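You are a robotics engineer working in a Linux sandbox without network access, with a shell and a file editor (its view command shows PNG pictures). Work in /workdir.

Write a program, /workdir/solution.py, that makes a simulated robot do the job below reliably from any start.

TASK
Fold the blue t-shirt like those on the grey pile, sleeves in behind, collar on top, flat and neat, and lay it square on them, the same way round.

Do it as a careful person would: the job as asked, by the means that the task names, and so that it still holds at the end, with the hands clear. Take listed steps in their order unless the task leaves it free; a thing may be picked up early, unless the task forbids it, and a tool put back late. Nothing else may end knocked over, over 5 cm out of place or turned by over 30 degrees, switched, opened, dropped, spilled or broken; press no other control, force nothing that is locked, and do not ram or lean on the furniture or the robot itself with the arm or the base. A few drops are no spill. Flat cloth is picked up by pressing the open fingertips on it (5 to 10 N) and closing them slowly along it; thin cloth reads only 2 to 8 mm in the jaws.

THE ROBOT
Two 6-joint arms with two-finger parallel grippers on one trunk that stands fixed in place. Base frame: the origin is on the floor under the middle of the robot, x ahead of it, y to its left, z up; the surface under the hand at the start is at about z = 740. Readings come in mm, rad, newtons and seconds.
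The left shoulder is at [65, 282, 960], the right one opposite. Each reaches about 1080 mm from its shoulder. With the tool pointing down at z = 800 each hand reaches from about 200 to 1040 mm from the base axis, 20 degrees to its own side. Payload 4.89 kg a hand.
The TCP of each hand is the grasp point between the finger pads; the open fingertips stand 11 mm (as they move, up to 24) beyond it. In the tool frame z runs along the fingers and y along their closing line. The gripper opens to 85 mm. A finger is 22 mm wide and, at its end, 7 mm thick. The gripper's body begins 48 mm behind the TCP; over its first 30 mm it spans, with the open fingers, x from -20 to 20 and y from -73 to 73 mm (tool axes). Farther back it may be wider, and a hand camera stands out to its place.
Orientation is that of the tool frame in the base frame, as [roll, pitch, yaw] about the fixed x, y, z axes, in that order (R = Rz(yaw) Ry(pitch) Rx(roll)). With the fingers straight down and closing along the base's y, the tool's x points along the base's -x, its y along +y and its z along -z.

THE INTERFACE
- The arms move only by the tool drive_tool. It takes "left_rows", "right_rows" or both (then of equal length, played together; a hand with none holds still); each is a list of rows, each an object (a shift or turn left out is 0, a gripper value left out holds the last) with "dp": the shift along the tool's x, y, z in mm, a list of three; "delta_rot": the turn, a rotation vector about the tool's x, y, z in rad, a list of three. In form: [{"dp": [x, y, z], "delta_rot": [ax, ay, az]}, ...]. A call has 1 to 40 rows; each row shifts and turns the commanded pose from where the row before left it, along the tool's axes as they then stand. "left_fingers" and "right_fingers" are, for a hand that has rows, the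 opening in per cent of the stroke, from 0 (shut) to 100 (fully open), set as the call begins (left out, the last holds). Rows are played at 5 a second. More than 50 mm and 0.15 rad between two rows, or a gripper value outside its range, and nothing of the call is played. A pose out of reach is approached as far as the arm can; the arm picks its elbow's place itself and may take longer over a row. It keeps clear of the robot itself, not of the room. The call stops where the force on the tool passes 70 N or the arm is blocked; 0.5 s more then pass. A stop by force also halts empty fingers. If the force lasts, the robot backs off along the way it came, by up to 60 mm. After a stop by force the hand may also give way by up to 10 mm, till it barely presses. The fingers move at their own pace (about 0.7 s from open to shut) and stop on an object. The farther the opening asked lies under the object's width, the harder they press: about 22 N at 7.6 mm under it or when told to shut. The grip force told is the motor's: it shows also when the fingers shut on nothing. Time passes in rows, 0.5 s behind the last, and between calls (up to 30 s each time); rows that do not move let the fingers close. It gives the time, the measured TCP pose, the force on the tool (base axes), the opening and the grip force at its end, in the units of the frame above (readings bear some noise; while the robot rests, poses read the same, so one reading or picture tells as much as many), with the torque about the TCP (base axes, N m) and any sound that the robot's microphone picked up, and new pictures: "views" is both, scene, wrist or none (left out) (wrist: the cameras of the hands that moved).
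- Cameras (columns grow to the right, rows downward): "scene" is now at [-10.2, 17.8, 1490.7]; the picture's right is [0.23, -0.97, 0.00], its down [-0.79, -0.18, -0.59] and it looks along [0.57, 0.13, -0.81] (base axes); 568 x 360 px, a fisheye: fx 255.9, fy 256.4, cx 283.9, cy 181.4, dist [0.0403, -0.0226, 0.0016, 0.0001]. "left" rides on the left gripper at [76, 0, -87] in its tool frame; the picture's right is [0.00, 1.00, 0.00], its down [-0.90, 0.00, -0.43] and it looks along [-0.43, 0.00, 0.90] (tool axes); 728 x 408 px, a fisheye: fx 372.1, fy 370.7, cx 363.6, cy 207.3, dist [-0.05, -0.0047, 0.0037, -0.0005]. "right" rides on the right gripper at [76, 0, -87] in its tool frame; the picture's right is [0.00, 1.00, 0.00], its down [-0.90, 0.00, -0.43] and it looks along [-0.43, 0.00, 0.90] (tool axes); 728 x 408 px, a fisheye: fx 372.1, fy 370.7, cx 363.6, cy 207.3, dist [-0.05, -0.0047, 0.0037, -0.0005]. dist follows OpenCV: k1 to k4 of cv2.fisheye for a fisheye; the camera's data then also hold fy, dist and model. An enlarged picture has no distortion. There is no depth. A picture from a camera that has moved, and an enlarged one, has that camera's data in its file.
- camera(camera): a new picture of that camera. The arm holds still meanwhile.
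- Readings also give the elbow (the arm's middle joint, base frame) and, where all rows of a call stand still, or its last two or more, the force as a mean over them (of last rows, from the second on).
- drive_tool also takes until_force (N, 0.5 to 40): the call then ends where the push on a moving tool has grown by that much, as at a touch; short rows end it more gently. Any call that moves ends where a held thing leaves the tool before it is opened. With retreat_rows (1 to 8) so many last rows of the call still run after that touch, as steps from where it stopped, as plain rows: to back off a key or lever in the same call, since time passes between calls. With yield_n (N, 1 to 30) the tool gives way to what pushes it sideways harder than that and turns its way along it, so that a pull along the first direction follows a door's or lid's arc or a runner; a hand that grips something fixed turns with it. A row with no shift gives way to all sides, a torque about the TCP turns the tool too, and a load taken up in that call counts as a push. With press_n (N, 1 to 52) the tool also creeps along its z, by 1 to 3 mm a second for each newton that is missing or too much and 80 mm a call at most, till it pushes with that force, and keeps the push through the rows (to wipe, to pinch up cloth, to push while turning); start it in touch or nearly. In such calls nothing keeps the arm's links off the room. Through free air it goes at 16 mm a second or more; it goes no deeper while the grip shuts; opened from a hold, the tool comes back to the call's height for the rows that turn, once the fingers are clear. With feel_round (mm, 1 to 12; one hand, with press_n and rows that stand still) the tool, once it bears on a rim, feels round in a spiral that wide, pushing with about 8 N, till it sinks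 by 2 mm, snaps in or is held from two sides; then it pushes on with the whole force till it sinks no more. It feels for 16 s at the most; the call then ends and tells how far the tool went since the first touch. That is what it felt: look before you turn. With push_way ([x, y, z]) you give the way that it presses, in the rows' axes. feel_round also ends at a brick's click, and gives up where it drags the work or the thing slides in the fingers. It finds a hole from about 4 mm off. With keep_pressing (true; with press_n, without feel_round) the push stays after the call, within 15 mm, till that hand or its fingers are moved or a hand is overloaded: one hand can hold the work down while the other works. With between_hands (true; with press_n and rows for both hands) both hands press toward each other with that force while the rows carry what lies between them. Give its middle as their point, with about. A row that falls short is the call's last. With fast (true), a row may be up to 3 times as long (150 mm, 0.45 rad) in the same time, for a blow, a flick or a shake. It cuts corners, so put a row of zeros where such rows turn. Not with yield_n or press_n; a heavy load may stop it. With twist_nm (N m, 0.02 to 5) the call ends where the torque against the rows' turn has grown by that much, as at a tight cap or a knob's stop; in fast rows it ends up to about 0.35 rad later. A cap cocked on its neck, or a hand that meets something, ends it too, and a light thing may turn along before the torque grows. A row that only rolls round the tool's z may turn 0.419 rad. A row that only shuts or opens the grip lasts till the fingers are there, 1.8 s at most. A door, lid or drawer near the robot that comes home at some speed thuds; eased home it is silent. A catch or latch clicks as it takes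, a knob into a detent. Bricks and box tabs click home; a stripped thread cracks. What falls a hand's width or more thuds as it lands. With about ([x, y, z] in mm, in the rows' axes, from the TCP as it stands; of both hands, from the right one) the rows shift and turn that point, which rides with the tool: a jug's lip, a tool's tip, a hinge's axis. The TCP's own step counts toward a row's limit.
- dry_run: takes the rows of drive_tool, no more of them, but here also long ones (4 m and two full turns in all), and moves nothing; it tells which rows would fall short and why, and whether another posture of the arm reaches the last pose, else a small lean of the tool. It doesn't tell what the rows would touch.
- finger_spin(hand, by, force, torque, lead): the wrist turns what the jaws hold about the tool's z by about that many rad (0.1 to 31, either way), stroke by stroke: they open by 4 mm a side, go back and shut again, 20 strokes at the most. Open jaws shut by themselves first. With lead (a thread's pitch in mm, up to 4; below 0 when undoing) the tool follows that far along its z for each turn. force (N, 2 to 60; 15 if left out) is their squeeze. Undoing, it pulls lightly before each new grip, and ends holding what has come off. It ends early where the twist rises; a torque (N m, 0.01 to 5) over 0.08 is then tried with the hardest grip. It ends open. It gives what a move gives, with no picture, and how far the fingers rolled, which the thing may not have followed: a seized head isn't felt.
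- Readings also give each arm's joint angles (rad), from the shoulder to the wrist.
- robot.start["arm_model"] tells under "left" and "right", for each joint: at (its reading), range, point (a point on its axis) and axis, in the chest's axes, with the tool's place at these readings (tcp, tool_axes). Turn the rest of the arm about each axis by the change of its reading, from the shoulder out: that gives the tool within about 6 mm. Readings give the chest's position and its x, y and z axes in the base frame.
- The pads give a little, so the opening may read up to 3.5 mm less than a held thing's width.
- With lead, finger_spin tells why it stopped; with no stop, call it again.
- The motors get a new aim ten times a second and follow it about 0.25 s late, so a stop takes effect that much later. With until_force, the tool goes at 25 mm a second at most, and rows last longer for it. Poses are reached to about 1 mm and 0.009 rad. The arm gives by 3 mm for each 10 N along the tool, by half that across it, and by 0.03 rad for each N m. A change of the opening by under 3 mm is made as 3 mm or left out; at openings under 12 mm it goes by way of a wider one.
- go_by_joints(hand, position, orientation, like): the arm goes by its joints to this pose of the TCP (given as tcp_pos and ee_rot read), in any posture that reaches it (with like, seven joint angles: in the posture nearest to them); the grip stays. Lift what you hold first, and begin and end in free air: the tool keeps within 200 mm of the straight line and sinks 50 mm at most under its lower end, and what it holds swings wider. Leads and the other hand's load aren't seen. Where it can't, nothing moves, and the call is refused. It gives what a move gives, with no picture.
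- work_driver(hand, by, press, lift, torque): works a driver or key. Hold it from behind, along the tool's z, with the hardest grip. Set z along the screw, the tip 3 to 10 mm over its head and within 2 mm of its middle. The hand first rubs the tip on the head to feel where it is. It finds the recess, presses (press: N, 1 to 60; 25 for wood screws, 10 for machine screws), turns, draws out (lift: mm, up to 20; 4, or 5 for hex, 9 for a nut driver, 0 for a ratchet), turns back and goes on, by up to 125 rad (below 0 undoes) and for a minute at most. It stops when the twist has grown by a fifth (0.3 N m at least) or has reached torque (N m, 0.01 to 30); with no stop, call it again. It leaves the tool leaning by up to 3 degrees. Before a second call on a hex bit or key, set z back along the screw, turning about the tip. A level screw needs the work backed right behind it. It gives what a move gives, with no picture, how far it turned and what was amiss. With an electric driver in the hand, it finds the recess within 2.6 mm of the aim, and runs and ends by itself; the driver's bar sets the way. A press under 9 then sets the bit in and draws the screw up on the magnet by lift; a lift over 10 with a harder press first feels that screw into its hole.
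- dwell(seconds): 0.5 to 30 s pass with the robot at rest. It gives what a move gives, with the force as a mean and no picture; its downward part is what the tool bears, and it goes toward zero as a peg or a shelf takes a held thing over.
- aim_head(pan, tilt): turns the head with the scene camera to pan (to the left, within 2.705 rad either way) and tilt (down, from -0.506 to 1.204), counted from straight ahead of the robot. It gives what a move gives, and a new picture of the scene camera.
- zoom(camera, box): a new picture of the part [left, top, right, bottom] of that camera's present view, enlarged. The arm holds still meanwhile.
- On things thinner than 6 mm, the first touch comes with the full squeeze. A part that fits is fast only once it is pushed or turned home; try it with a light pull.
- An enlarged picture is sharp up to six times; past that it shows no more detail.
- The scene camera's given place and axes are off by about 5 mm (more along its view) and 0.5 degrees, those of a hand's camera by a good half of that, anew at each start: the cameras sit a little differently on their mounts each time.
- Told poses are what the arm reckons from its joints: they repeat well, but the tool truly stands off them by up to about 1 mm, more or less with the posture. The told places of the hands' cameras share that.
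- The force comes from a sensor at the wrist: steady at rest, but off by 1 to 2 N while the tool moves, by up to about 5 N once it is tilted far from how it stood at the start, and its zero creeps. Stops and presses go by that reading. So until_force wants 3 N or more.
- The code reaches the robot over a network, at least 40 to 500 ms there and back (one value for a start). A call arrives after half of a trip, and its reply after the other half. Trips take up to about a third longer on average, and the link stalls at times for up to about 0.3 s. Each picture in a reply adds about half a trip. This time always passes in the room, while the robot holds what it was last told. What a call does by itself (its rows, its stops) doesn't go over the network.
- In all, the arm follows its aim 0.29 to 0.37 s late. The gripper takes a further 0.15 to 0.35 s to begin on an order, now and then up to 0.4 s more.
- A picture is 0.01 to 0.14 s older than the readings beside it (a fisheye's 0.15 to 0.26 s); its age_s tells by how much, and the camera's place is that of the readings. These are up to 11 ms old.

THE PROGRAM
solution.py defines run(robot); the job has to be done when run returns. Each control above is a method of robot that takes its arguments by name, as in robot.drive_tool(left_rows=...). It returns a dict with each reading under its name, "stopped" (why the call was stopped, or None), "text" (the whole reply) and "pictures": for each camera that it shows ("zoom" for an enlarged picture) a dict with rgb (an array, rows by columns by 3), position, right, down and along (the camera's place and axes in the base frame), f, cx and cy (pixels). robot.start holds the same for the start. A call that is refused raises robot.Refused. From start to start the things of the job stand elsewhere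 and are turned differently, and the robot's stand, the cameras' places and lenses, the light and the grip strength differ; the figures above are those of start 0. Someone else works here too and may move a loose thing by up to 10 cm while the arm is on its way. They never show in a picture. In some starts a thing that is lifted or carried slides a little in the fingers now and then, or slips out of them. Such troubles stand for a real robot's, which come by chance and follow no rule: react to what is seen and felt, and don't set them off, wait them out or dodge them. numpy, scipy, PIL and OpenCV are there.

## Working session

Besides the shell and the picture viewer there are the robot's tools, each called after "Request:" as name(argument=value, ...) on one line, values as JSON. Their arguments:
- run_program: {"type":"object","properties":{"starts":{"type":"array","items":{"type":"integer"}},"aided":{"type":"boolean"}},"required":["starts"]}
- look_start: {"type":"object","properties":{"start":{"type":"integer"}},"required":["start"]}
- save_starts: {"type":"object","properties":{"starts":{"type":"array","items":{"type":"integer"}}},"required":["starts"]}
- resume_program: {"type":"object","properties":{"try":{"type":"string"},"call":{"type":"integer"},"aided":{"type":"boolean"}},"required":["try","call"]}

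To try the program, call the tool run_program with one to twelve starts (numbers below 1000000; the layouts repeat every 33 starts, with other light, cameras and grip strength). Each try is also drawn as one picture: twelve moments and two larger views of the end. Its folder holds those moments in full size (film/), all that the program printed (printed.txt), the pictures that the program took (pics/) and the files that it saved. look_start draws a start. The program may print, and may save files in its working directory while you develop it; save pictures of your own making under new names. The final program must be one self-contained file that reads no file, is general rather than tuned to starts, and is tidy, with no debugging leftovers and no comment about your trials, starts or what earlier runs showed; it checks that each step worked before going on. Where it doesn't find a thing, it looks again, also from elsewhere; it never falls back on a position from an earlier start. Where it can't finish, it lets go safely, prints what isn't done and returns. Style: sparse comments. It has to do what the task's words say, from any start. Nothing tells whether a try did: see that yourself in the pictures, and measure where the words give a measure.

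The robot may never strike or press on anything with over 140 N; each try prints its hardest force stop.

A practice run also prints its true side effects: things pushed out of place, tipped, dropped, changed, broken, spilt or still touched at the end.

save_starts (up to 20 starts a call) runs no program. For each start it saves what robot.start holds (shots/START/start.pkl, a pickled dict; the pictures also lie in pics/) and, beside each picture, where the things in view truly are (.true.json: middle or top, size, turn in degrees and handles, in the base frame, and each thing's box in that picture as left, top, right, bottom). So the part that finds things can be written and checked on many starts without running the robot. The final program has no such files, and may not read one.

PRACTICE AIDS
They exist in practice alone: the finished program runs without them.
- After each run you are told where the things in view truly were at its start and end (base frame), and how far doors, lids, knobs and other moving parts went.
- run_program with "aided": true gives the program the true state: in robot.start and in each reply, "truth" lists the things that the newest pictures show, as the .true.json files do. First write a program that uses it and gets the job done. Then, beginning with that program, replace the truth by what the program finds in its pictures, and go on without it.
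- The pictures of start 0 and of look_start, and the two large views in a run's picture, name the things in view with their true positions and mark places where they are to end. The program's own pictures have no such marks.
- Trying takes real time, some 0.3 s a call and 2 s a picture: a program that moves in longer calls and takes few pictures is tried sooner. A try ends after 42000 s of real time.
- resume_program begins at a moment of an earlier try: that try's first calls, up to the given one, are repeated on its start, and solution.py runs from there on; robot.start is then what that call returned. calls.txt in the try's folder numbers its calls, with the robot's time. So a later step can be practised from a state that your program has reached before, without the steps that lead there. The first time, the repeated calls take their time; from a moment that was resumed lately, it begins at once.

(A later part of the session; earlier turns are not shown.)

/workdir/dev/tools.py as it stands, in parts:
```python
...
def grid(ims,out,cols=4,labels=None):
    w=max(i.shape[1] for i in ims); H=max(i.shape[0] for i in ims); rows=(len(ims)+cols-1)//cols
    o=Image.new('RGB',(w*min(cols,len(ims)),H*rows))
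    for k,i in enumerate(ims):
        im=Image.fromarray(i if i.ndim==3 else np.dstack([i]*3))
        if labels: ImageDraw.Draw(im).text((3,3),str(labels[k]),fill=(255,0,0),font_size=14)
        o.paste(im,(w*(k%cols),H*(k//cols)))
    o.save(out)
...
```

```bash
cd /workdir && cat dev/job.py
```

```text
class Job(PileHandler):
    # Distances from an arm's base between which a hand can pinch upright, and up to which it can leaning.
    NEAREST, UPRIGHT, LEANING = 335.0, 885.0, 995.0

    def __init__(self, robot):
        super().__init__(robot)
        self.shirt = self.collar = None
        # Where a true corner of the shirt is known to lie, and whether the shirt lies in a line between two.
        self.corner, self.lined = None, False
        self.sides = self.thin = 0

    def look(self, scene=None, z=TABLE + 3):
        room = self.room
        room.update(self.park() if scene is None else scene)
        shirt = room.whole(z).blue()
        if shirt is None:
            room.update(room.survey())
            shirt = room.whole(z).blue()
        self.shirt = shirt and room.close(shirt.inside, z).blue()
        if self.shirt is None:
            raise Hopeless("the blue shirt is not to be seen on the table")
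        snap(self, 'look')

    def shows_front(self, pattern):
        self.room.close(pattern.at(np.array([0, 0, 200, 200]), np.array([-130, 130, 130, -130])), TABLE, 10)
        score = pattern.neck_seam(self.room.zoom)
        log('   seam', round(score, 2))
        return score > 0.75

    def point(self, tip):
        inward = self.shirt.inward(tip)
        return Spot(tip + self.INSET * inward, heading(across(inward)), np.pi / 2, -inward)

    def line_out(self, corner):
        """Hangs the shirt from a corner, or else from any point, and lays it in a line."""
        shirt = self.shirt
        merit = 40 * np.minimum(shirt.normals @ unit(-shirt.centre) + 0.3, 0) + 70 * shirt.sharpness(shirt.points)
        if corner is not None:
            merit -= np.linalg.norm(shirt.points - corner, axis=1)
        lines = {h: self.plan_line(h) for h in HANDS}
        for tip in shirt.points[np.argsort(-merit)[12 * self.misses::3]]:
            for hand in sorted((h for h in HANDS if lines[h]), key=lambda h: SIDE[h] * (-150 - tip[1])):
                spots = {hand: self.point(tip)}
                for grip in self.grips(spots, above=8.0):
                    self.pinch(spots, grip, shirt)
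                    self.lay_line(hand, lines[hand])
                    self.lined = corner is not None and np.linalg.norm(tip - corner) < 70
                    return
        raise Hopeless("the shirt lies out of reach")

    def lay_line(self, hand, legs):
        """The point that hangs lowest is a true corner, and it ends the line."""
        self.go({hand: self.lifted(hand, self.body.now[hand], 90), "speed": 250}, *legs)
        end = self.body.tip(hand)[:2]
        self.look(self.let_go())
        self.corner = self.shirt.points[np.argmax(np.linalg.norm(self.shirt.points - end, axis=1))]

    def plan_line(self, hand):
        room, length = self.room, 660.0
        xs, ys = np.arange(max(room.near + 150, 400), room.near + 350, 30), room.middle + np.arange(-300, 400, 25)
        middles = np.stack(np.meshgrid(xs, ys), -1).reshape(-1, 2)
        clearance = room.clearance(middles[:, None] + np.outer(np.linspace(-1, 1, 15), [0, length / 2 + 40])).min(1)
        cost = 0.1 * np.abs(middles - [room.near + 190, room.middle + 60]) @ [1, 0.5] - np.minimum(clearance, 80)
        for middle in middles[np.argsort(cost)][:60]:
            ends = {h: middle + [0, SIDE[h] * length / 2] for h in HANDS}
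            if not any(self.grips({h: Spot(xy, 0.0, 0.6) for h, xy in ends.items()})):
                continue
            for first, last in ((ends[hand], ends[other(hand)]), (ends[other(hand)], ends[hand])):
                legs = self.legs({hand: self.body.arms[hand].bearing(middle)}, ({hand: first}, 720, 0, {"speed": 550}),
                                 ({hand: first}, 720, 0, {"rows": 2}), ({hand: last + 0.12 * (first - last)}, 60, 0, {"speed": 450}),
                                 ({hand: last}, 10, 0, {"speed": 300}))
                if legs and all(self.apart({hand: leg[hand], other(hand): self.aside(other(hand))}, 35) for leg in legs):
                    return legs
        return None

    def placements(self, holds, marks, aim):
        """Places on the table for two hands, the best first.

        Holds and marks lie ahead and to the left of a common middle, which should be near x = aim. A mark also
        has the clearance that it needs and may name the hand that has to reach it, from no farther than its last number.
        """
        room = self.room
        middles = np.stack(np.meshgrid(np.arange(aim - 180, aim + 181, 15), room.middle + np.arange(-350, 450, 10)), -1).reshape(-1, 2)
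        found = []
        for angle in np.arange(-3, 4) * 0.06:
            cost = 0.15 * np.abs(middles[:, 0] - aim) + 90 * abs(angle)
            margin = np.full(len(middles), 40.0)
            for ahead, left, need, hand, reach in marks:
                xy = middles + spun([ahead, left], angle)
                spare = room.clearance(xy) - need
                margin = np.minimum(margin, spare)
                cost += 1.5 * np.maximum(-spare, 0) + 2 * np.maximum(xy[:, 0] - room.far + (95 if hand else 20), 0)
                cost += 2 * np.maximum(room.near + need + 15 - xy[:, 0], 0)
                if hand:
                    r = np.linalg.norm(xy - self.body.arms[hand].base[:2], axis=1)
                    cost += 0.4 * np.maximum(r - reach + 70, 0)
                    cost += 2 * (np.maximum(r - reach, 0) + np.maximum(self.NEAREST - r, 0) + np.maximum(room.right + 150 - xy[:, 1], 0))
            cost -= 0.4 * margin
            found += [(cost[k], {h: middles[k] + spun(holds[h], angle) for h in HANDS}) for k in np.argsort(cost)[2 * np.arange(16)**2]]
        return sorted(found, key=lambda each: each[0])

    def lay_out(self, spots, places, hang, going=1, span=None, longest=None):
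        """Hangs the shirt from two spots and lays it down going away from the robot (1) or toward it (-1).

        With longest, the hands first draw the cloth taut. Returns whether there was a way to do it.
        """
        b = self.body

        def plan(low, held, span, widths):
            yaws = {h: low[h][3] - heading(held["left"] - held["right"]) for h in HANDS}
            for cost, ends in places(span):
                along, middle = unit(ends["left"] - ends["right"]), (ends["left"] + ends["right"]) / 2
                pair = lambda back, width: {h: middle + going * back * across(along) + SIDE[h] * width / 2 * along for h in HANDS}
                twist = heading(along)
                down = self.legs(yaws, (pair(90, span), 55, twist, {"speed": 400}), (pair(0, span), 8, twist, {"speed": 200}))
                for back in np.arange(min(hang + 70, middle[0] - 250 if going > 0 else 999), hang - 170, -30) if down else ():
                    up = self.legs(yaws, (pair(back, widths[-1]), hang + 30, twist, {"speed": 500}))
                    if up:
                        up.insert(0, dict(up[0], **{h: up[0][h] + [*(SIDE[h] * (widths[0] - widths[-1]) / 2 * along), 0, 0, 0, 0] for h in HANDS}))
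                    if up and self.free(up + down, up[0]):
                        log('   lay', going, round(cost), *ends.values(), 'back', round(back), 'lean', *[np.hypot(*l[h][4:]).round(1) for l in up + down for h in HANDS])
                        return up, down
            return None

        def first_plan(low, held):
            apart = np.linalg.norm(held["left"] - held["right"])
            return plan(low, held, span, (min(apart, span) - 20, longest)) if longest else plan(low, held, apart + 4, (apart + 4,))

        for grip in islice(self.grips(spots, above=8.0 if longest else 5.0), 3):
            planned = first_plan(grip[1], {h: s.xy for h, s in spots.items()})
            if planned:
                break
        else:
            return False
        held = self.pinch(spots, grip, self.shirt)
        low = dict(b.now)
        up, down = first_plan(low, held) or planned
        self.go(dict({h: self.lifted(h, low[h], 80) for h in HANDS}, speed=250), up[0])
        if longest:
            self.go(dict(up[1], speed=60), until_force=V['stretch'])
            span = np.linalg.norm(b.tip("left") - b.tip("right")) - 10
            log('   span', round(span))
            planned = plan(low, held, span, (span,))
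            if planned is None:
                raise Again("no room to lay the shirt")
            up, down = planned
        self.go(up[0], {"rows": 1}, *down)
        self.look(self.let_go())
        return True

    def by_ends(self):
        """Spreads a shirt that lies in a line from its two ends."""
        def places(span):
            holds = {h: (0, SIDE[h] * span / 2) for h in HANDS}
            marks = [(*holds[h], 50, h, self.LEANING - 25) for h in HANDS]
            marks += [(-back, a, 20, None, 0) for back, wide in ((0, 150), (220, 250), (425, 130)) for a in (-wide, wide)]
            return self.placements(holds, marks, np.clip(self.room.near + 490, 780, min(1020, self.room.far - 100)))

        ends = sorted(self.shirt.ends(), key=lambda xy: -xy[1])
        if ends[0][1] - ends[1][1] < 450 or not self.lay_out(dict(zip(HANDS, map(self.point, ends))), places, 490, 1, 770, 860):
            return False
        ends = self.shirt.ends()
        self.corner = ends[np.argmax(self.shirt.sharpness(ends))]
        return True

    def by_side(self, pattern, side, shoulder, hem, flip, open_side):
        """Lays the shirt across the table from two spots on one side; what lies beyond them ends under it unless it flips."""
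        holds = spun(np.array([shoulder.xy, hem.xy]) - pattern.origin, -pattern.angle) * [1, side]
        if hem.outward is not None:
            holds[1] = LENGTH - 22, 212
        order = HANDS if shoulder.xy[1] > hem.xy[1] else HANDS[::-1]
        for top, bottom in (order, order[::-1])[:1 + (abs(pattern.down[1]) < 0.5)]:
            going = side * SIDE[top] * (-1 if flip else 1)

            def places(span):
                middle = holds.mean(0)
                spot = lambda down, aside: (going * (aside - middle[1]), SIDE[bottom] * (down - middle[0]) * span / np.linalg.norm(holds[1] - holds[0]))
                marks = [(*spot(*xy), 32, h, self.LEANING) for h, xy in zip((top, bottom), holds)]
                marks += [(*spot(d, a), 32, h, self.UPRIGHT + 40) for h, d in ((top, 55), (bottom, 672)) for a in open_side]
                marks += [(*spot(d, a), 3, None, 0) for d, a in ((0, 75), (0, -75), (LENGTH, 143), (LENGTH, -220), *product((200, 450, LENGTH), (-100, 60)))]
                centre = max(self.room.near + (300 if going > 0 else 230), 540)
                return self.placements({top: spot(*holds[0]), bottom: spot(*holds[1])}, marks, centre + going * middle[1])

            stretch = {} if hem.outward is None else {"span": np.linalg.norm(holds[1] - holds[0]), "longest": 680}
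            log('   side', side, 'flip', flip, 'top', top, 'going', going, holds.round().tolist())
            if self.lay_out({top: shoulder, bottom: hem}, places, holds[0, 1] + 370, going, **stretch):
                return True
        return False

    def lay_again(self, pattern, flip):
        """Takes the better side by its shoulder and its hem corner, which lets the other side fall open."""
        for side in sorted((1, -1), key=lambda s: -pattern.share(aside=(75 * s, 400 * s))):
            corner = pattern.at(LENGTH, 245 * side)
            tip = self.shirt.tip(corner, unit(corner - pattern.at(400, 0)), 130)
            for aside in (185, 150, 230) if tip is not None else ():
                if pattern.share((0, 150), (side * (aside - 35), side * (aside + 35))) > 0.8:
                    xy = pattern.at(np.interp(aside, HALF[3:7, 1], HALF[3:7, 0]), side * aside)
                    xy = xy - pattern.down * (np.nan_to_num(self.shirt.edge(xy, -pattern.down)) - 24)
                    hem = self.point(tip)
                    line = heading(across(hem.xy - xy))
                    if self.by_side(pattern, side, Spot(xy, line, 1.1), hem._replace(line=line), flip, (-143, -215)):
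                        return True
        return False

    def fold_line(self, pattern, asides):
        """The spots on a lengthwise fold line next to the shoulder and to the hem."""
        spots = []
        for down, aside, out, inset in ((33, asides[0], -1, 22), (LENGTH, asides[1], 1, V['hem'])):
            xy = pattern.at(down, aside)
            insets = np.arange(inset, 110, 8)
            line = xy + np.outer(np.nan_to_num(self.shirt.edge(xy, out * pattern.down)) - insets, out * pattern.down)
            room = np.minimum(*(self.room.clearance(line + s * across(pattern.down)) for s in (-36, 36)))
            spots.append(Spot(line[np.argmax(room > 26)], pattern.angle + np.pi / 2))
        return spots

    def fold_first(self, pattern):
        """Lifts the shirt by the fold line of a side that lies open and lays it with that side under it."""
        for side in sorted((1, -1), key=lambda s: -pattern.at(345, 200 * s)[0]):
            if pattern.lies_open(side) and self.by_side(pattern, side, *self.fold_line(pattern, [side * (STRIP / 2 + V['take'])] * 2), False, (-STRIP / 2,)):
                return True
        return False

    def tuck(self, spots, toward, rise, above, shifts=(0,), opening=42.0):
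        """Folds under: pinches the fold line at both ends, lifts it till the flap hangs and brings it back."""
        lead = V['lead']

        def plan(low, held, shift):
            taut = {h: xy + V['taut'] * unit(xy - held[other(h)]) for h, xy in held.items()}
            by = lambda d: {h: xy + d * toward for h, xy in taut.items()}
            legs = self.legs({h: low[h][3] for h in HANDS}, (by(20), 30, 0, {"speed": 150}), (by(rise + 10 - shift), rise, 0, {"speed": 300}),
                             (by(rise + 10 - shift), rise, 0, {"rows": 2}), (by(rise - 20 - lead - shift), rise - 25, 0, {"speed": 200}),
                             (by(45 - lead - shift), 45, 0, {"speed": V['down']}), (by(V['end'] - shift), above + 3, 0, {"speed": 110}))
            return legs if legs and self.free(legs, low) else None

        order = HANDS if spots[0].xy[1] > spots[1].xy[1] else HANDS[::-1]
        for shift, hands in product(shifts, (order, order[::-1])):
            both = dict(zip(hands, spots))
            for grip in islice(self.grips(both, opening=opening, above=above), 6):
                legs = plan(grip[1], {h: s.xy for h, s in both.items()}, shift)
                if legs:
                    log('   tuck', *[s.xy for s in spots], hands, shift)
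                    held = self.pinch(both, grip, self.shirt, opening)
                    legs = plan(self.body.now, held, shift) or legs
                    self.go(*legs[:3], views="scene")
                    self.go(*legs[3:])
                    return self.let_go()
        return None

    @staticmethod
    def straight(widths):
        return abs(np.median(widths) - STRIP / 2) < 17 and np.abs(widths - np.median(widths)).max() < 28

    def folded_side(self, pattern):
        """The side that lies folded under along its line while the other lies open."""
        for side in (1, -1):
            log('   widths', side, pattern.widths(side).round().astype(int), pattern.lies_open(side))
        return next((s for s in (1, -1) if self.straight(pattern.widths(s)) and pattern.lies_open(-s)), None)

    def fold_second(self, pattern, first):
        edge = np.polyval(np.polyfit(STATIONS, pattern.widths(first), 1), [55, 672])
        asides = -first * (STRIP / 2 + V['take1'] - 0.7 * np.clip(edge - STRIP / 2, -15, 15))
        scene = self.tuck(self.fold_line(pattern, asides), first * across(pattern.down), V['rise'], 5.0, opening=V['open'])
        if scene is None:
            return False
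        self.look(scene, TABLE + 6)
        pattern = Pattern(self.shirt, self.room.near, pattern)
        snap(self, 'fit', pattern)
        self.folded_side(pattern)
        self.collar = -pattern.down
        return True

    def cross_line(self, folded, down, hands, ratio):
        """Spots for both hands that far from the collar end, that part of the width apart."""
        middle, out = folded.at(0, folded.length / 2 - down), across(folded.collar)
        probe = middle + (down > folded.length - 60) * 25 * folded.collar
        left, right = (folded.width / 2 + np.nan_to_num(folded.shape.edge(probe + s * folded.width / 2 * out, s * out)) for s in (1, -1))
        return {hand: Spot(middle + (left - right + side * ratio * (left + right)) / 2 * out, heading(folded.collar))
                for hand, side in zip(hands, (1, -1))}

    def plan_carry(self, low, held, collar, hang, place, top, peel):
        """Legs that let the shirt hang from both hands and lay it at the place, the collar first."""
        twist = heading(place.collar) - heading(collar)
        middle = (held["left"] + held["right"]) / 2
        arms = {h: xy - middle + V['taut3' if top else 'taut2'] * unit(xy - middle) for h, xy in held.items()}
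        pair = lambda xy, angle: {h: xy + spun(arms[h], angle) for h in HANDS}
        first, last, high = middle + peel * collar, place.at(0, V['extra3' if top else 'extra']), hang + 85
        ways = [(pair(middle, 0), self.room.ground(middle) - TABLE + 35, 0, {"speed": 120}), (pair(first, 0), hang + 15, 0, {"speed": 250}),
                (pair(first, 0), high, 0, {"speed": 200})]
        ways += [(pair(first + t * (last - first), t * twist), high, t * twist, {"rows": 2}) for t in (1 - np.cos(np.arange(1, 9) * np.pi / 8)) / 2]
        ways += [(pair(last, twist), top + hang + 40, twist, {"rows": 4}), (pair(last, twist), top + hang + 5, twist, {"speed": 150})]
        ways += [(pair(place.at(0, d - hang), twist), top + h, twist, {"speed": v}) for d, h, v in ((45, 50, V['down2']), (0, 14, 100))]
        legs = self.legs({h: low[h][3] for h in HANDS}, *ways, rolls={h: low[h][4:] @ way(low[h][3]) for h in HANDS})
        return legs if legs and self.free(legs, low) else None

    def carry(self, folded, down, ratio, opening, places, top, length):
        """Takes the shirt by a line across it and lays it on the first place in reach, its part beyond the line under it."""
        hang = down - opening / 2 + 3
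        lines = [self.cross_line(folded, down, hands, ratio) for hands in (HANDS, HANDS[::-1])]
        choices = [(spots, list(islice(self.grips(spots, opening=opening, above=12.0), 40))) for spots in lines]
        for place, (spots, grips) in product(places, choices):
            neck = place.moved(length / 2 * place.collar)
            crossed = (spots["left"].xy - spots["right"].xy) @ across(folded.collar) < 0 and place.collar @ folded.collar < 0.5
            for grip, peel in product(() if crossed else grips, V['peel']):
                legs = self.plan_carry(grip[1], {h: s.xy for h, s in spots.items()}, folded.collar, hang, neck, top, peel)
                if legs:
                    log('   carry', *[s.xy.round() for s in spots.values()], place.centre.round(), place.collar, peel, *[legs[k][h][4:].round(1) for k in (0, 11, -1) for h in HANDS])
                    self.go(self.PARKED)
                    held = self.pinch(spots, grip, folded.shape, opening)
                    log('   held', *[self.body.read(h, "gripper_width") for h in HANDS])
                    if min(self.body.read(h, "gripper_width") for h in HANDS) < V['thin'] and self.thin < 2:
                        self.thin += 1
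                        raise Again("only the top layer is held")
                    self.thin = 0
                    legs = self.plan_carry(self.body.now, held, folded.collar, hang, neck, top, peel) or legs
                    self.go(*legs[:12], views="scene")
                    self.go(*legs[12:])
                    self.collar = place.collar
                    self.look(self.let_go(), TABLE + top + 12)
                    return True
        log('   OUT OF REACH')
        return False

    def free_places(self, collar, thrift):
        """Places on the table where the folded shirt is in easy reach and leaves room for the pile, the best first."""
        room, found, goal = self.room, [], self.within_reach(thrift=thrift)
        if goal is None:
            raise Hopeless("the pile cannot be brought within reach")
        swept = self.swept(goal)
        centres = np.stack(np.meshgrid(room.near + np.arange(110, 480, 20), np.arange(-300, 460, 20)), -1).reshape(-1, 2)
        for to in (way(0), way(np.pi / 2), way(-np.pi / 2)):
            rim = np.stack([Place(centres, to).at(a, b) for a in (-140, 0, 140) for b in (-215, -90, 90, 190)], 1)
            spare = np.minimum(room.plan.read(room.from_other, rim) + 10, room.plan.read(swept, rim) - 15).min(1)
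            spare = np.minimum(spare, rim[..., 0].min(1) - room.near + 20 * abs(to[1]))
            cost = self.strain(centres, to, 860) + 4 * np.maximum(15 - spare, 0) - 0.5 * np.minimum(spare, 50)
            found += [(cost[k] + 60 * (to @ collar < -0.5), Place(centres[k], to)) for k in np.argsort(cost)[np.arange(7)**2] if spare[k] > -15]
        takes = lambda place: {h: Spot(place.at(80 * SIDE[h], -160), heading(place.collar)) for h in HANDS}
        return [place for _, place in sorted(found, key=lambda each: each[0]) if any(self.grips(takes(place), opening=V['open3'], above=12.0))]

    def strip(self):
        """The shirt with both sides folded under, if it lies so."""
        strip = Folded(self.shirt, self.collar)
        fault = strip.fault((STRIP - 18, STRIP + 42), (LENGTH - 30, LENGTH + 30))
        return None if fault else strip

    def packet(self, z):
        """The shirt folded across as well, as a hand camera sees it, and what is wrong with it."""
        plan = self.overhead(Place(self.shirt.centre, self.collar), z)
        shirt = plan and plan.blue()
        packet = Folded(shirt or self.shirt, self.collar)
        top(self, packet)
        return packet, packet.fault((WIDTH - 24, WIDTH + 23), (FOLDED - 24, FOLDED + 22))

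    def fold_across(self, strip):
        return any(self.carry(strip, V['length'], V['r1'], V['open2'], self.free_places(strip.collar, thrift), 0.0, FOLDED) for thrift in (0.15, 0.42))

    def stack(self, packet, on_pile):
        room = self.room
        if not on_pile:
            self.check_pile()
            goal = self.within_reach(packet.shape)
            if goal is None:
                return False
            self.slide(goal.centre)
            room.update(self.park())
        return self.carry(packet, packet.length - V['tab'], V['r2'], V['open3'], [room.pile], PILE_TOP - TABLE, packet.length)

    def off_pile(self, packet):
        """How far the folded shirt's edges are from the pile's, at most."""
        aside, along = self.room.pile.own(packet.shape.points)
        edges = np.array([aside.max(), -aside.min(), along.max(), -along.min()]) - np.repeat([WIDTH, FOLDED], 2) / 2
        log('PLACED', 'edges', edges.round(), 'ang', round(np.degrees(wrap(heading(packet.collar) - heading(self.room.pile.collar))), 1))
        return np.abs(edges).max()

    def spread(self):
        """One step toward a shirt that lies front up with both sides folded under; returns whether that was the last."""
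        shirt, pattern = self.shirt, Pattern(self.shirt, self.room.near)
        corner, lined = self.corner, self.lined
        self.corner, self.lined = None, False
        snap(self, 'fit', pattern)
        log('   merit', round(pattern.quality, 2), 'area', round(shirt.area / 1000))
        if pattern.quality > 0.42 and shirt.area > 175e3 and self.sides < 7 and self.misses < 3:
            self.sides += 1
            front, first = self.shows_front(pattern), self.folded_side(pattern)
            if front and first and abs(pattern.down[1]) > 0.9 and self.fold_second(pattern, first):
                return True
            if (front and self.fold_first(pattern)) or self.lay_again(pattern, not front):
                return False
        self.sides = 0
        try:
            if not (lined and self.misses < 2 and self.by_ends()):
                self.line_out(corner)
        except Again:
            if not self.lifted_off():
                self.corner, self.lined = corner, lined
            raise
        return False

    def lifted_off(self):
        return [h for h in self.holding if self.body.now[h][2] > TABLE + 150]

    def on_pile(self):
        return np.mean(self.room.plan.read(self.room.from_pile, self.shirt.inside[::20]) < 0) > 0.3

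    def work(self, stage="heap"):
        """Goes by what the shirt looks like after each step, and falls back to spreading it where a fold went wrong."""
        lays, upset = 0, False
        for _ in range(V['steps']):
            try:
                if upset:
                    self.recover()
                    upset = False
                if stage == "folded":
                    on_pile = self.on_pile()
                    packet, fault = self.packet(PILE_TOP + 8 if on_pile else TABLE + 8)
                    if on_pile and not fault and self.off_pile(packet) < 21:
                        self.overlay = packet.centre - self.room.pile.centre
                        return None
                    lays += 1
                    if fault and V['once'] and (on_pile or packet.length > 420):
                        self.off_pile(packet)
                        self.overlay = packet.centre - self.room.pile.centre
                        return fault
                    if (fault and not V['once']) or lays > 3 or not self.stack(packet, on_pile):
                        log('REDO', fault)
                        stage, lays = "heap", 0
                elif stage == "strip":
                    strip = self.strip()
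                    stage = "folded" if strip and self.fold_across(strip) else "loose"
                elif stage == "heap":
                    self.make_room(self.on_pile())
                    self.look()
                    stage = "loose"
                elif self.spread():
                    stage = "strip"
                self.misses = 0
            except Again as trouble:
                log('AGAIN', trouble)
                upset = True
        return "the shirt could not be folded neatly"

    def recover(self):
        """Puts down what the hands still hold and looks again."""
        b = self.body
        hands = [h for h in self.lifted_off() if b.read(h, "gripper_width") >= 0.7]
        lines = {h: legs for h in hands for legs in [self.plan_line(h)] if legs}
        if lines:
            hand = min(lines, key=lambda h: np.linalg.norm(lines[h][0][h][:2] - b.now[h][:2]))
            idle, self.holding = other(hand), {hand}
            b.play(b.paths([{idle: b.now[idle], "rows": 3}, {idle: self.aside(idle)}]), **{idle + "_fingers": 50})
            self.lay_line(hand, lines[hand])
        elif hands:
            raise Hopeless("there is no place to put the shirt down")
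        else:
            self.holding = {h for h in HANDS if b.now[h][2] < TABLE + 150}
            self.look(self.let_go(60.0) if self.holding else None)

    def begin(self):
        self.body.play(self.body.paths([self.PARKED]))
        self.look(self.room.survey())
        self.find_pile()
```

```bash
cd /workdir; cat dev/dbg.py; cat dev/seq.py dev/tops.py dev/ch.py dev/pick.py dev/hang.py; ls runs | tail -30
```

```text
import time as _time, pickle as _pickle, glob as _glob, json as _json
np.set_printoptions(precision=2, suppress=True, linewidth=200, legacy='1.25')
_LOG = open('log.txt', 'a')


def log(*a):
    print(*a, file=_LOG, flush=True)


class Spy:
    def __init__(self, robot):
        self._r = robot; self.start = robot.start; self.Refused = robot.Refused; self.n = 0; self.t0 = _time.time(); self.truth = robot.start.get('truth')
    def __getattr__(self, name):
        f = getattr(self._r, name)
        def g(**kw):
            t = _time.time(); r = f(**kw); self.n += 1
            if r.get('truth'): self.truth = r['truth']
            opt = {k: (len(v) if k.endswith('rows') else round(v, 2) if isinstance(v, float) else v) for k, v in kw.items()}
            s = f"#{self.n} {name} {opt} real {_time.time()-t:.0f}/{_time.time()-self.t0:.0f} clock {r.get('clock')}"
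            for h in HANDS:
                if h + '_rows' in kw and h + '_tcp_pos' in r:
                    s += f"\n    {h} {r[h+'_tcp_pos']} F {r[h+'_force']} w {r[h+'_gripper_width']} g {r[h+'_finger_force']}"
            for line in r['text'].split('\n'):
                if 'joints allow' in line: continue
                if ':' not in line[:45] or 'stopped' in line or 'reach' in line or 'sound' in line or 'heard' in line or 'short' in line:
                    if name in ('drive_tool', 'dry_run'): s += '\n    ! ' + line[:300]
            for th in r.get('truth') or []:
                if 'own_corners' in th and name == 'drive_tool':
                    s += f"\n    T {[[int(x) for x in c] for c in th['own_corners']]} neck {[int(x) for x in th['neck']]} open {th['lies_open']} top {th['top_z']}"
            if r.get('pictures'):
                _pickle.dump({'pictures': r['pictures'], 'truth': r.get('truth'), 'state': {k: v for k, v in r.items() if k not in ('pictures', 'truth')}}, open(f'c{self.n:03d}_{name}.pkl', 'wb'))
            log(s)
            return r
        return g
    def shirt(self):
        return [t for t in self.truth if 'blue' in t['name']][0]


def layout_of(start):
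    tab = _json.load(open('/workdir/dev/layouts.json'))
    p = np.array(start['left_tcp_pos'] + start['right_tcp_pos'])
    return int(np.argmin([np.linalg.norm(p - np.array(v)) for v in tab]))
"""seq.py run starts... [-s scale] : rows of the snapshots"""
import sys; from tools import *
A=sys.argv[1:]; sc=0.4; first=1
if '-s' in A: i=A.index('-s'); sc=float(A[i+1]); del A[i:i+2]
if '-f' in A: i=A.index('-f'); first=int(A[i+1]); del A[i:i+2]
run=A[0]; rows=[]
for s in A[1:]:
    fs=sorted(glob.glob(f'/workdir/runs/{run}_start{s}/v[0-9][0-9].png')); fs=fs[first-1:] if first>0 else fs[first:]
    ims=[Image.open(f) for f in fs]; ims=[i.resize((int(i.width*sc),int(i.height*sc)),Image.LANCZOS) for i in ims]
    r=Image.new('RGB',(sum(i.width+3 for i in ims),max(i.height for i in ims))); x=0
    for i,f in zip(ims,fs): r.paste(i,(x,0)); ImageDraw.Draw(r).text((x+2,1),f'{s}:{f[-6:-4]}',fill=(255,0,0),font_size=12); x+=i.width+3
    rows.append(r)
o=Image.new('RGB',(max(r.width for r in rows),sum(r.height+2 for r in rows))); y=0
for r in rows: o.paste(r,(0,y)); y+=r.height+2
o.save('/workdir/pics/a.png'); print(o.size)
"""tops.py run starts : the wrist views of the packets"""
import sys,re; from tools import *
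A=sys.argv[1:]; run=A[0]; ims=[]; names=[]
for s in A[1:]:
    d=f'/workdir/runs/{run}_start{s}'
    for k in re.findall(r'SNAP (\d+) top',open(d+'/log.txt').read()):
        ims.append(np.array(Image.open(f'{d}/v{int(k):02d}.png'))[25:275,45:255]); names.append(f'{s}:{k}')
grid(ims,'/workdir/pics/a.png',8,names)
"""ch.py run starts: one compact line a start"""
import sys,re
for s in sys.argv[2:]:
    out=[]
    for l in open(f'/workdir/runs/{sys.argv[1]}_start{s}/log.txt'):
        w=l.split()
        if not w: continue
        if w[0]=='SNAP' and w[2]=='fit': k=w[1]
        elif w[0]=='merit': out.append(f'|{k}:{w[1][1:]}/{w[3]}')
        elif w[0]=='span': out.append('D' if int(w[1])>680 else '')
        elif w[0]=='side': out.append('F' if w[3]=='True' else '1' if '212.0' not in l else 'S')
        elif w[0]=='tuck': out.append('2')
        elif w[0]=='carry': out.append(' C')
        elif w[0]=='PROFILE': out.append(' '+l[8:l.index(']')+1].replace('  ',' '))
        elif w[0]=='folded':
            m=re.search(r'size (\d+) (\d+) ext (\d+) (\d+) fill ([\d.]+) notch (\S+) peaks (.*)',l); out.append(f' {m[1]}/{m[3]}x{m[4]} f{m[5][1:4]} n{m[6]} p{" ".join(m[7].split()).replace(".","")}')
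        elif w[0]=='PLACED': out.append(' E'+' '.join(l[13:].split()).replace('.',''))
        elif w[0] in('AGAIN','REDO','OUT','MORE','END'): out.append(' '+' '.join(w)[:48].replace('the ','')+';')
    print(s,''.join(out))
"""pick.py run S:K... [-s scale] [-c cols]"""
import sys; from tools import *
A=sys.argv[1:]; sc=1; cols=4
for f in ('-s','-c'):
    if f in A:
        i=A.index(f); v=float(A[i+1]); del A[i:i+2]
        if f=='-s': sc=v
        else: cols=int(v)
ims=[Image.open(f'/workdir/runs/{A[0]}_start{a.split(":")[0]}/v{int(a.split(":")[1]):02d}.png') for a in A[1:]]
ims=[i.resize((int(i.width*sc),int(i.height*sc)),Image.LANCZOS) for i in ims]; W=max(i.width for i in ims); H=max(i.height for i in ims)
o=Image.new('RGB',(W*min(cols,len(ims)),H*((len(ims)-1)//cols+1)))
for k,(i,a) in enumerate(zip(ims,A[1:])): o.paste(i,(W*(k%cols),H*(k//cols))); ImageDraw.Draw(o).text((W*(k%cols)+2,H*(k//cols)),a,fill=(255,0,0),font_size=14)
o.save('/workdir/pics/a.png'); print(o.size)
"""hang.py run starts: the scene pictures taken while the packet hangs"""
import sys; from tools import *; import lib as S
ims=[];N=[]
for s in sys.argv[2:]:
    for n,c in calls(sys.argv[1],s,'drive_tool'):
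        st=c['state']
        if 'scene' in c['pictures'] and st['left_gripper_width']<15 and st['right_gripper_width']<15 and np.linalg.norm(np.subtract(st['left_tcp_pos'],st['right_tcp_pos']))<260:
            p=c['pictures']['scene']; m=(np.array(st['left_tcp_pos'])+st['right_tcp_pos'])/2; a=S.unit(np.subtract(st['right_tcp_pos'],st['left_tcp_pos']))
            v,u=np.mgrid[-40:440:1.5,-220:220:1.5]; P=m+u[...,None]*a-v[...,None]*S.UP
            x,y,_=S.project(p,P); im=cv2.remap(p['rgb'],x,y,cv2.INTER_CUBIC); ims.append((255*(im/255.)**.6).astype(np.uint8)); N.append(f'{s}:{n}')
grid(ims,'/workdir/pics/a.png',5,N)
019_start6
020_start6
021_start13
021_start29
022_start6
023_start0
023_start1
023_start13
023_start14
023_start16
023_start2
023_start30
023_start4
023_start5
023_start6
023_start8
023_start9
024_start6
025_start36
025_start40
025_start43
025_start44
025_start48
025_start50
025_start52
025_start54
025_start55
025_start57
025_start60
025_start64
```

```bash
cd /workdir/dev && python ch.py 025 36 40 43 44 48 50 52 54 55 57 60 64; python seq.py 025 36 40 44 52 -s 0.25
```

```text
36 |2:.27/61|3:.23/98|4:.25/103D|5:.45/212S|6:.56/277F|7:.55/2831S|8:.44/3081|9:.56/2451|10:.37/250|11:.22/105|12:.33/115D|13:.26/170|14:.38/103D AGAIN hands fell short;|15:.53/179F AGAIN shirt is not where it was seen;|16:.53/179F AGAIN shirt slipped from fingers;|17:.53/176F AGAIN shirt is not where it was seen;|18:.53/176F AGAIN shirt slipped from fingers; END shirt could not be folded neatly;
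40 |2:.32/52|3:.33/112|4:.23/88 AGAIN stopped in row 3 (left hand): force on;|5:.24/88D|6:.37/163|7:.42/90D|8:.19/137|9:.33/104D|10:.52/189F|11:.48/2871|12:.65/2562 256/267x685 f.92 n21 p[ 64 -86] C [259 260 266 285 290] 265/291x387 f.86 n21 p[ 74 -77] C AGAIN hands fell short; [264 263 268 285 290] 268/291x384 f.88 n21 p[ 71 -75] C AGAIN hands fell short; [264 263 267 285 290] 267/291x383 f.88 n20 p[ 74 -74] C AGAIN hands fell short; [265 263 268 285 290] 269/291x385 f.88 n21 p[ 72 -75] REDO None; END shirt could not be folded neatly;
43 |2:.3/56|3:.28/97|4:.21/103D|5:.61/214F|6:.53/295S|7:.67/2981|8:.58/2632 252/260x693 f.93 n16 p[ 68 -74] C [265 270 279 289 296] 277/299x380 f.87 n17 p[ 79 -69] C [256 268 285 304 306] 280/307x367 f.86 n14 p[ 84 -49] E[ 5 16 7 -11] ang 03 MORE {'taut3': 10}; [256 268 286 304 306] 281/307x368 f.86 n14 p[ 84 -48] C [262 272 294 312 322] 286/322x367 f.83 n6 p[ 88 -41] E[ 13 24 10 -17] ang -08 MORE {'taut3': 6, 'extra3': 60}; [262 271 294 312 320] 286/323x366 f.83 n7 p[ 86 -43] C [274 278 302 316 330] 294/331x355 f.83 n8 p[ 86 -43] E[ 17 27 1 -16] ang 13 END its size is off;
44 |2:.3/58|3:.25/128|4:.37/128D|5:.62/217F|6:.49/259S|7:.48/285S AGAIN stopped in row 10 (right hand): force ;|8:.36/108|9:.28/122D|10:.69/235S AGAIN stopped in row 10 (right hand): force ;|11:.22/107|12:.32/99D|13:.38/227|14:.34/111D|15:.56/231F|16:.58/3041|17:.66/2722 253/279x696 f.88 n16 p[ 66 -90] C END shirt could not be folded neatly;
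48 |2:.28/59|3:.27/118|4:.3/111D|5:.62/222F|6:.5/289S|7:.72/3061|8:.6/2752 263/274x698 f.93 n16 p[ 61 -96] C [265 270 273 285 283] 272/285x374 f.89 n17 p[ 60 -82] OUT OF REACH; REDO None;|12:.37/104|13:.21/102|14:.23/110D|15:.56/193F|16:.5/286S|17:.7/3081|18:.56/2742 END shirt could not be folded neatly;
50 |2:.32/53|3:.24/89|4:.24/87D|5:.57/195|6:.54/95 AGAIN stopped in row 4 (left hand): force on;|7:.54/93 AGAIN stopped in row 4 (right hand): force o;|8:.54/92 AGAIN stopped in row 3 (left hand): force on;|9:.54/92 AGAIN stopped in row 4 (right hand): force o;|10:.12/181|11:.3/83|12:.36/116D|13:.57/225S|14:.48/285S|15:.64/3041|16:.67/2552 261/278x676 f.91 n14 p[ 63 -88] C [262 269 294 296 302] 287/308x393 f.86 n12 p[ 52 -97] C END shirt could not be folded neatly;
52 |2:.32/56|3:.26/96|4:.28/122D|5:.31/170|6:.28/95D|7:.19/129|8:.35/94D|9:.55/233F|10:.4/289|11:.25/109|12:.26/109D|13:.57/224F|14:.52/287S|15:.66/3021|16:.6/2722 261/277x686 f.91 n-1 p[ 39 -102]|17:.37/174 END shirt could not be folded neatly;
54 |2:.29/60|3:.34/119|4:.25/114|5:.36/91|6:.31/169|7:.3/105D|8:.21/124|9:.3/97D|10:.67/248S|11:.47/2891SSS|12:.23/114|13:.26/111D|14:.42/270|15:.24/113D|16:.19/128|17:.24/129|18:.3/106D END shirt could not be folded neatly;
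55 |2:.28/58|3:.26/119|4:.24/112D|5:.6/210F|6:.51/2991|7:.7/2782 263/277x701 f.91 n13 p[101 -53] C [268 277 287 294 305] 285/306x379 f.87 n12 p[ 98 -48] C [272 274 287 304 310] 281/312x363 f.87 n2 p[ 99 -32] E[ 6 20 5 -13] ang -02 END its size is off;
57 |2:.3/52|3:.19/88|4:.24/88D|5:.26/248|6:.32/94D|7:.49/216S|8:.44/259S|9:.64/3021|10:.67/2662 253/266x687 f.92 n12 p[ 52 -99] C [257 270 282 299 298] 281/302x384 f.87 n12 p[ 51 -94] C [266 279 291 300 306] 285/306x370 f.88 n12 p[ 55 -78] E[ 3 18 4 -2] ang 15 END None;
60 |2:.26/58|3:.2/98|4:.27/104 AGAIN shirt slipped from fingers;|5:.3/106|6:.34/104D|7:.39/187|8:.22/88D|9:.6/235S|10:.55/2651|11:.56/259S|12:.54/3111|13:.67/2632 251/290x683 f.84 n10 p[ 42 -99]|14:.4/168|15:.2/120|16:.37/102D|17:.22/273 END shirt could not be folded neatly;
64 |2:.31/60|3:.29/102|4:.24/122D|5:.48/191S|6:.51/2871|7:.54/2522 244/271x685 f.87 n21 p[ 79 -69] END Hopeless('pile cannot be brought within ;
(1951, 342)
```

View /workdir/pics/a.png

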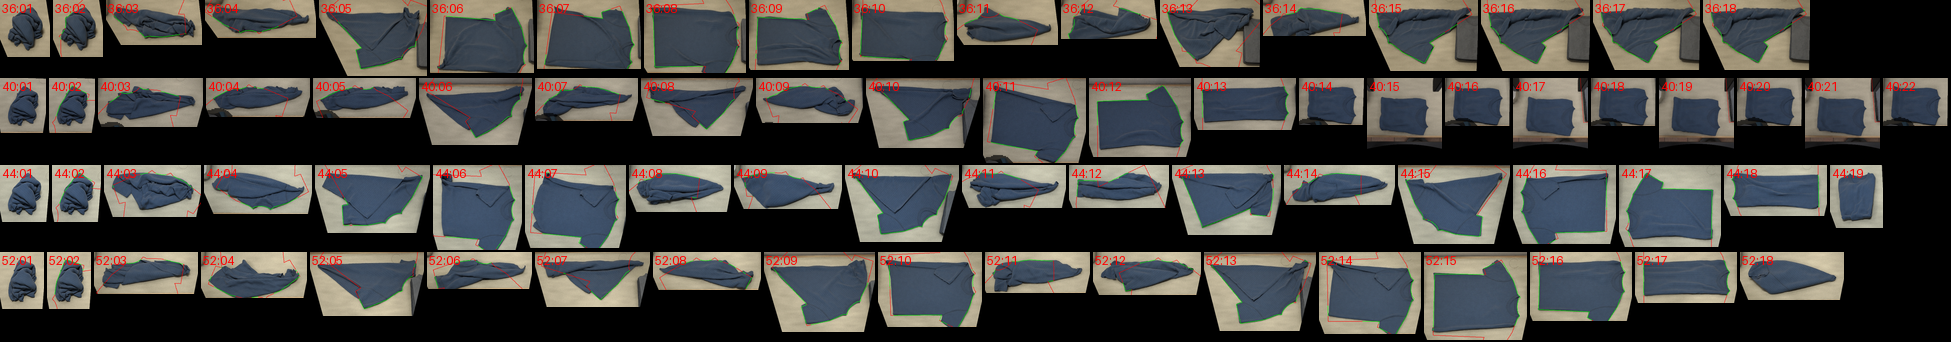

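```bash
cd /workdir/dev && cat > tops2.py <<'E'
"""tops2.py run S:K... : large wrist views"""
import sys,re; from tools import *
A=sys.argv[1:]; run=A[0]; ims=[]; names=[]
for a in A[1:]:
    s,k=a.split(':')
    im=np.array(Image.open(f'/workdir/runs/{run}_start{s}/v{int(k):02d}.png'))[35:265,45:255]
    im=(255*(im/255.)**.6).astype(np.uint8)
    ims.append(cv2.resize(im,None,fx=2,fy=2,interpolation=cv2.INTER_CUBIC)); names.append(a)
grid(ims,'/workdir/pics/a.png',4,names)
E
grep -H "top at" ../runs/025_start{43,48,50,55,57}/log.txt; python tops.py 025 40 43 48 50 55 57
```

```text
../runs/025_start43/log.txt:SNAP 11 top at call 91
../runs/025_start43/log.txt:SNAP 13 top at call 107
../runs/025_start43/log.txt:SNAP 14 top at call 108
../runs/025_start43/log.txt:SNAP 16 top at call 119
../runs/025_start43/log.txt:SNAP 17 top at call 120
../runs/025_start43/log.txt:SNAP 19 top at call 131
../runs/025_start48/log.txt:SNAP 11 top at call 89
../runs/025_start50/log.txt:SNAP 19 top at call 160
../runs/025_start55/log.txt:SNAP 10 top at call 78
../runs/025_start55/log.txt:SNAP 12 top at call 94
../runs/025_start57/log.txt:SNAP 13 top at call 111
../runs/025_start57/log.txt:SNAP 15 top at call 127
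```

View /workdir/pics/a.png

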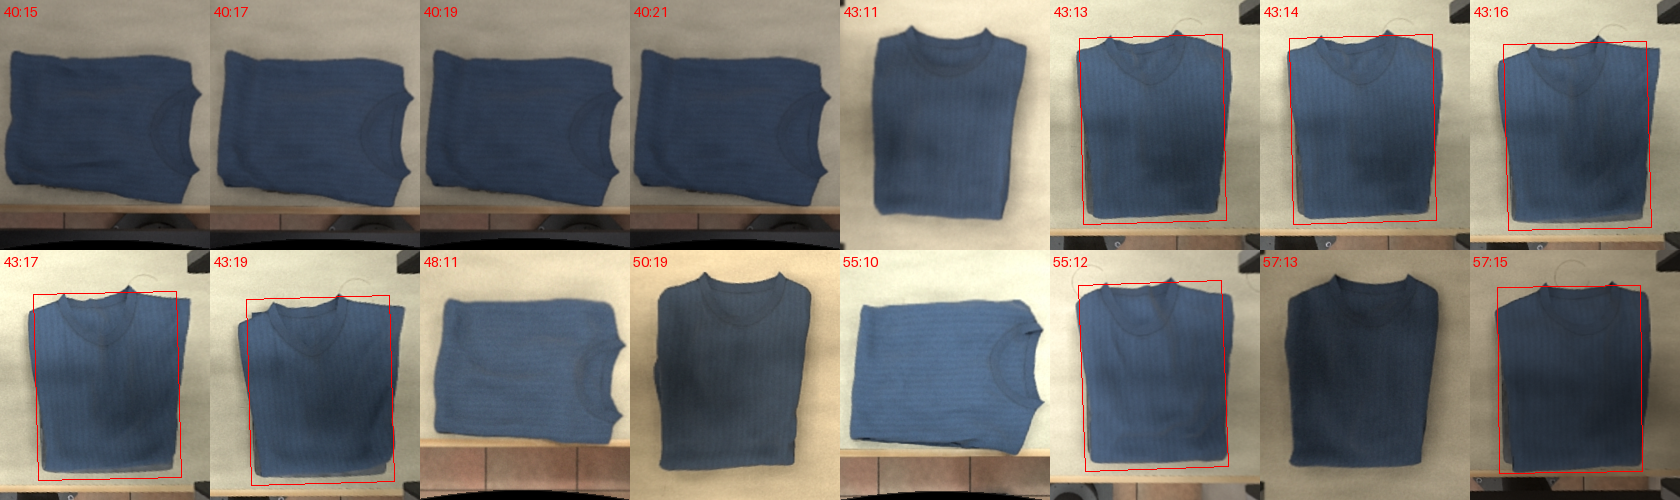

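```bash
cd /workdir/dev && python pick.py 025 36:13 40:6 40:8 44:13 52:5 52:7 54:8 54:14 54:16 57:5 60:7 60:17 -s 0.8 -c 4; grep -h "span" ../runs/025_start{36,40,44,52,54,57,60}/log.txt | tr -d '\n'
```

```text
(1476, 768)
   span 816   span 608   span 629   span 629   span 697   span 752   span 752   span 753   span 784   span 626   span 765   span 539   span 515   span 814   span 726   span 837   span 605   span 772   span 773   span 796   span 617   span 770   span 625   span 626   span 623   span 722   span 738   span 586   span 700   span 755   span 764   span 692   span 725   span 587   span 630   span 748   span 765   span 608   span 629   span 706
```

View /workdir/pics/a.png

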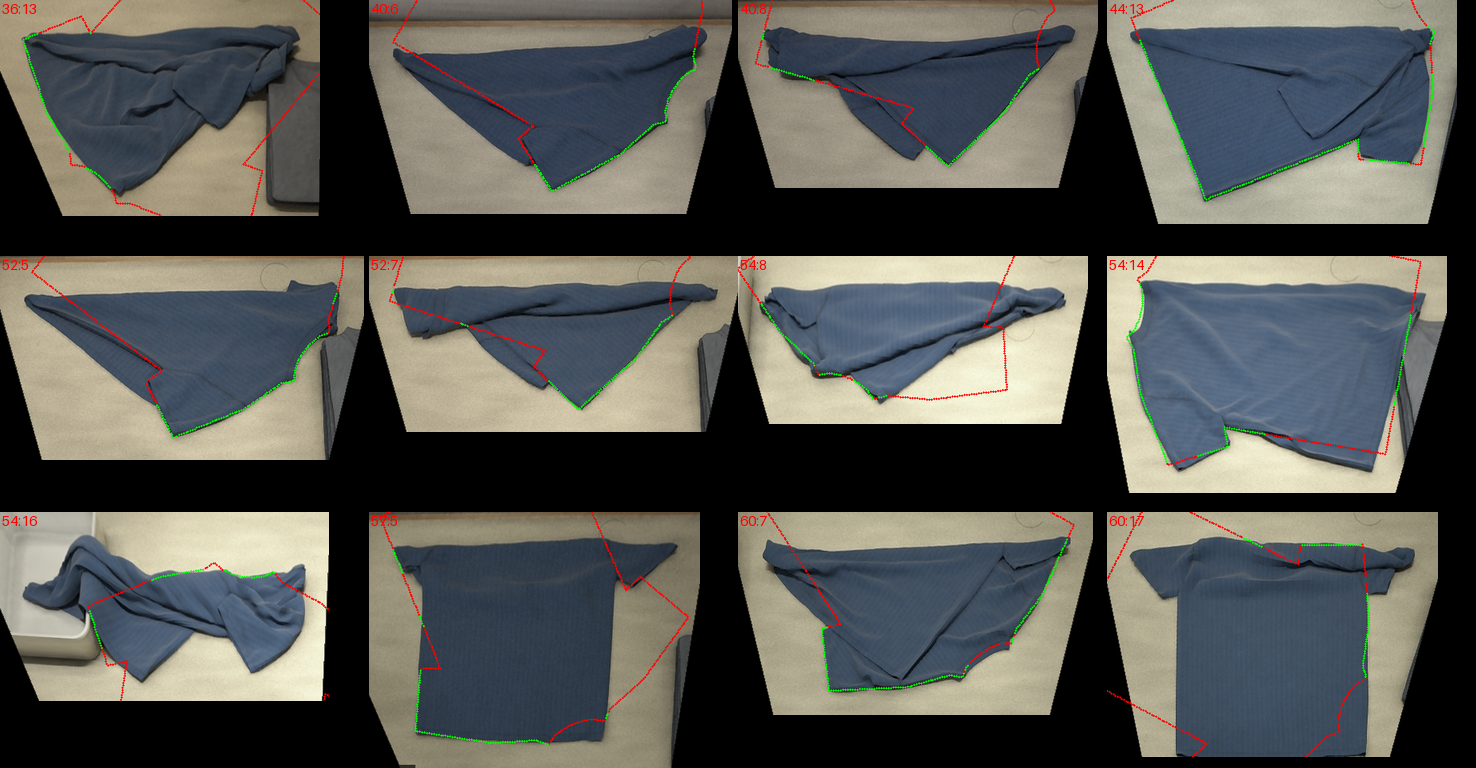

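```bash
cd /workdir/dev && python pick.py 025 36:7 36:8 36:9 36:10 52:10 54:11 60:10 60:11 60:12 60:13 60:14 50:5 -s 0.8 -c 4; grep -H -E "widths|SNAP.*fit|merit|seam| side " ../runs/025_start{36,60}/log.txt | sed 's/.*start//; s/.log.txt//' | sed -n 8,75p
```

```text
(1392, 858)
36:   merit 0.45 area 212
36:   seam 0.77
36:   widths 1 [268 333 366 364 342 319 298 249 250 251 251 252 257 262 274 276] False
36:   widths -1 [202 238 277 286 231 236 153 107  67  32   0   0   0   0   0   0] False
36:   side 1 flip False top right going -1.0 [[76.0, 185.0], [668.0, 212.0]]
36:SNAP 6 fit error [-1.92  2.74]
36:   merit 0.56 area 277
36:   seam 0.33
36:   widths 1 [  0   0   0   0   0 161 161 163 169 172 172 173 177 178 182 182] True
36:   widths -1 [277 334 362 366 340 315 260 261 259 251 250 250 249 246 243 240] True
36:   side -1 flip True top right going -1.0 [[76.0, 185.0], [668.0, 212.0]]
36:SNAP 7 fit error [-2.71  2.73]
36:   merit 0.55 area 283
36:   seam 1.74
36:   widths 1 [  0   0   0   0   0   0   0   0 164 167 170 176 177 178 179 181] True
36:   widths -1 [271 328 333 336 328 320 304 252 251 263 271 274 274 274 278 288] False
36:   side 1 flip False top right going -1.0 [[55.0, 150.0], [669.0, 150.0]]
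36:   side -1 flip False top right going 1.0 [[75.0, 185.0], [668.0, 212.0]]
36:SNAP 8 fit error [0.   1.87]
36:   merit 0.44 area 308
36:   seam 1.8
36:   widths 1 [264 300   0   0   0   0 296 246 247 248 247 248 248 249 250 251] True
36:   widths -1 [181 181 183 192 197 198 202 205 208 215 220 223 224 226 227 230] False
36:   side 1 flip False top right going -1.0 [[62.0, 150.0], [670.0, 150.0]]
36:SNAP 9 fit error [-7.81  1.17]
36:   merit 0.56 area 245
36:   seam 1.53
36:   widths 1 [102 101  99  94  92  88  87  93 101 108 114 119 120 124 128 132] True
36:   widths -1 [256 313 338 347 332 321 300 253 252 248 250 252 254 256 256 249] True
36:   side -1 flip False top right going 1.0 [[64.0, 150.0], [671.0, 150.0]]
36:SNAP 10 fit error [-10.63   2.02]
36:   merit 0.37 area 250
36:SNAP 11 fit error [-10.63   2.02]
36:   merit 0.22 area 105
36:SNAP 12 fit error [-10.63   2.02]
36:   merit 0.33 area 115
36:SNAP 13 fit error [-10.63   2.02]
36:   merit 0.26 area 170
36:SNAP 14 fit error [-10.63   2.02]
36:   merit 0.38 area 103
36:SNAP 15 fit error [-10.63   2.02]
36:   merit 0.53 area 179
36:   seam 0.25
36:   widths 1 [173 148 125 103  80  75  58  32   6   0   0   0   0   0   0   0] False
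36:   widths -1 [274 345 369 364 345 322 252 250 254 263 265 259 251 234 224 224] False
36:   side -1 flip True top left going 1.0 [[80.0, 185.0], [668.0, 212.0]]
36:SNAP 16 fit error [-10.63   2.02]
36:   merit 0.53 area 179
36:   seam 0.27
36:   widths 1 [170 148 125 104  80  75  59  30   7   0   0   0   0   0   0   0] False
36:   widths -1 [271 345 369 364 345 322 252 250 254 263 265 259 251 234 224 224] False
36:   side -1 flip True top left going 1.0 [[81.0, 185.0], [668.0, 212.0]]
36:SNAP 17 fit error [-6.93 -4.63]
36:   merit 0.53 area 176
36:   seam 0.41
36:   widths 1 [158 143 122 100  79  74  58  32   7   0   0   0   0   0   0   0] False
36:   widths -1 [265 345 367 362 343 321 253 251 252 261 263 258 252 238 215 214] False
36:   side -1 flip True top left going 1.0 [[79.0, 185.0], [668.0, 212.0]]
36:SNAP 18 fit error [-6.93 -4.63]
36:   merit 0.53 area 176
36:   seam 0.27
36:   widths 1 [158 143 122 100  79  74  58  32   7   0   0   0   0   0   0   0] False
36:   widths -1 [265 345 367 362 343 321 253 251 252 261 263 258 252 238 215 214] False
36:   side -1 flip True top left going 1.0 [[79.0, 185.0], [668.0, 212.0]]
60:SNAP 2 fit error [0. 0.]
60:   merit 0.26 area 58
60:SNAP 3 fit error [0. 0.]
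60:   merit 0.2 area 98
```

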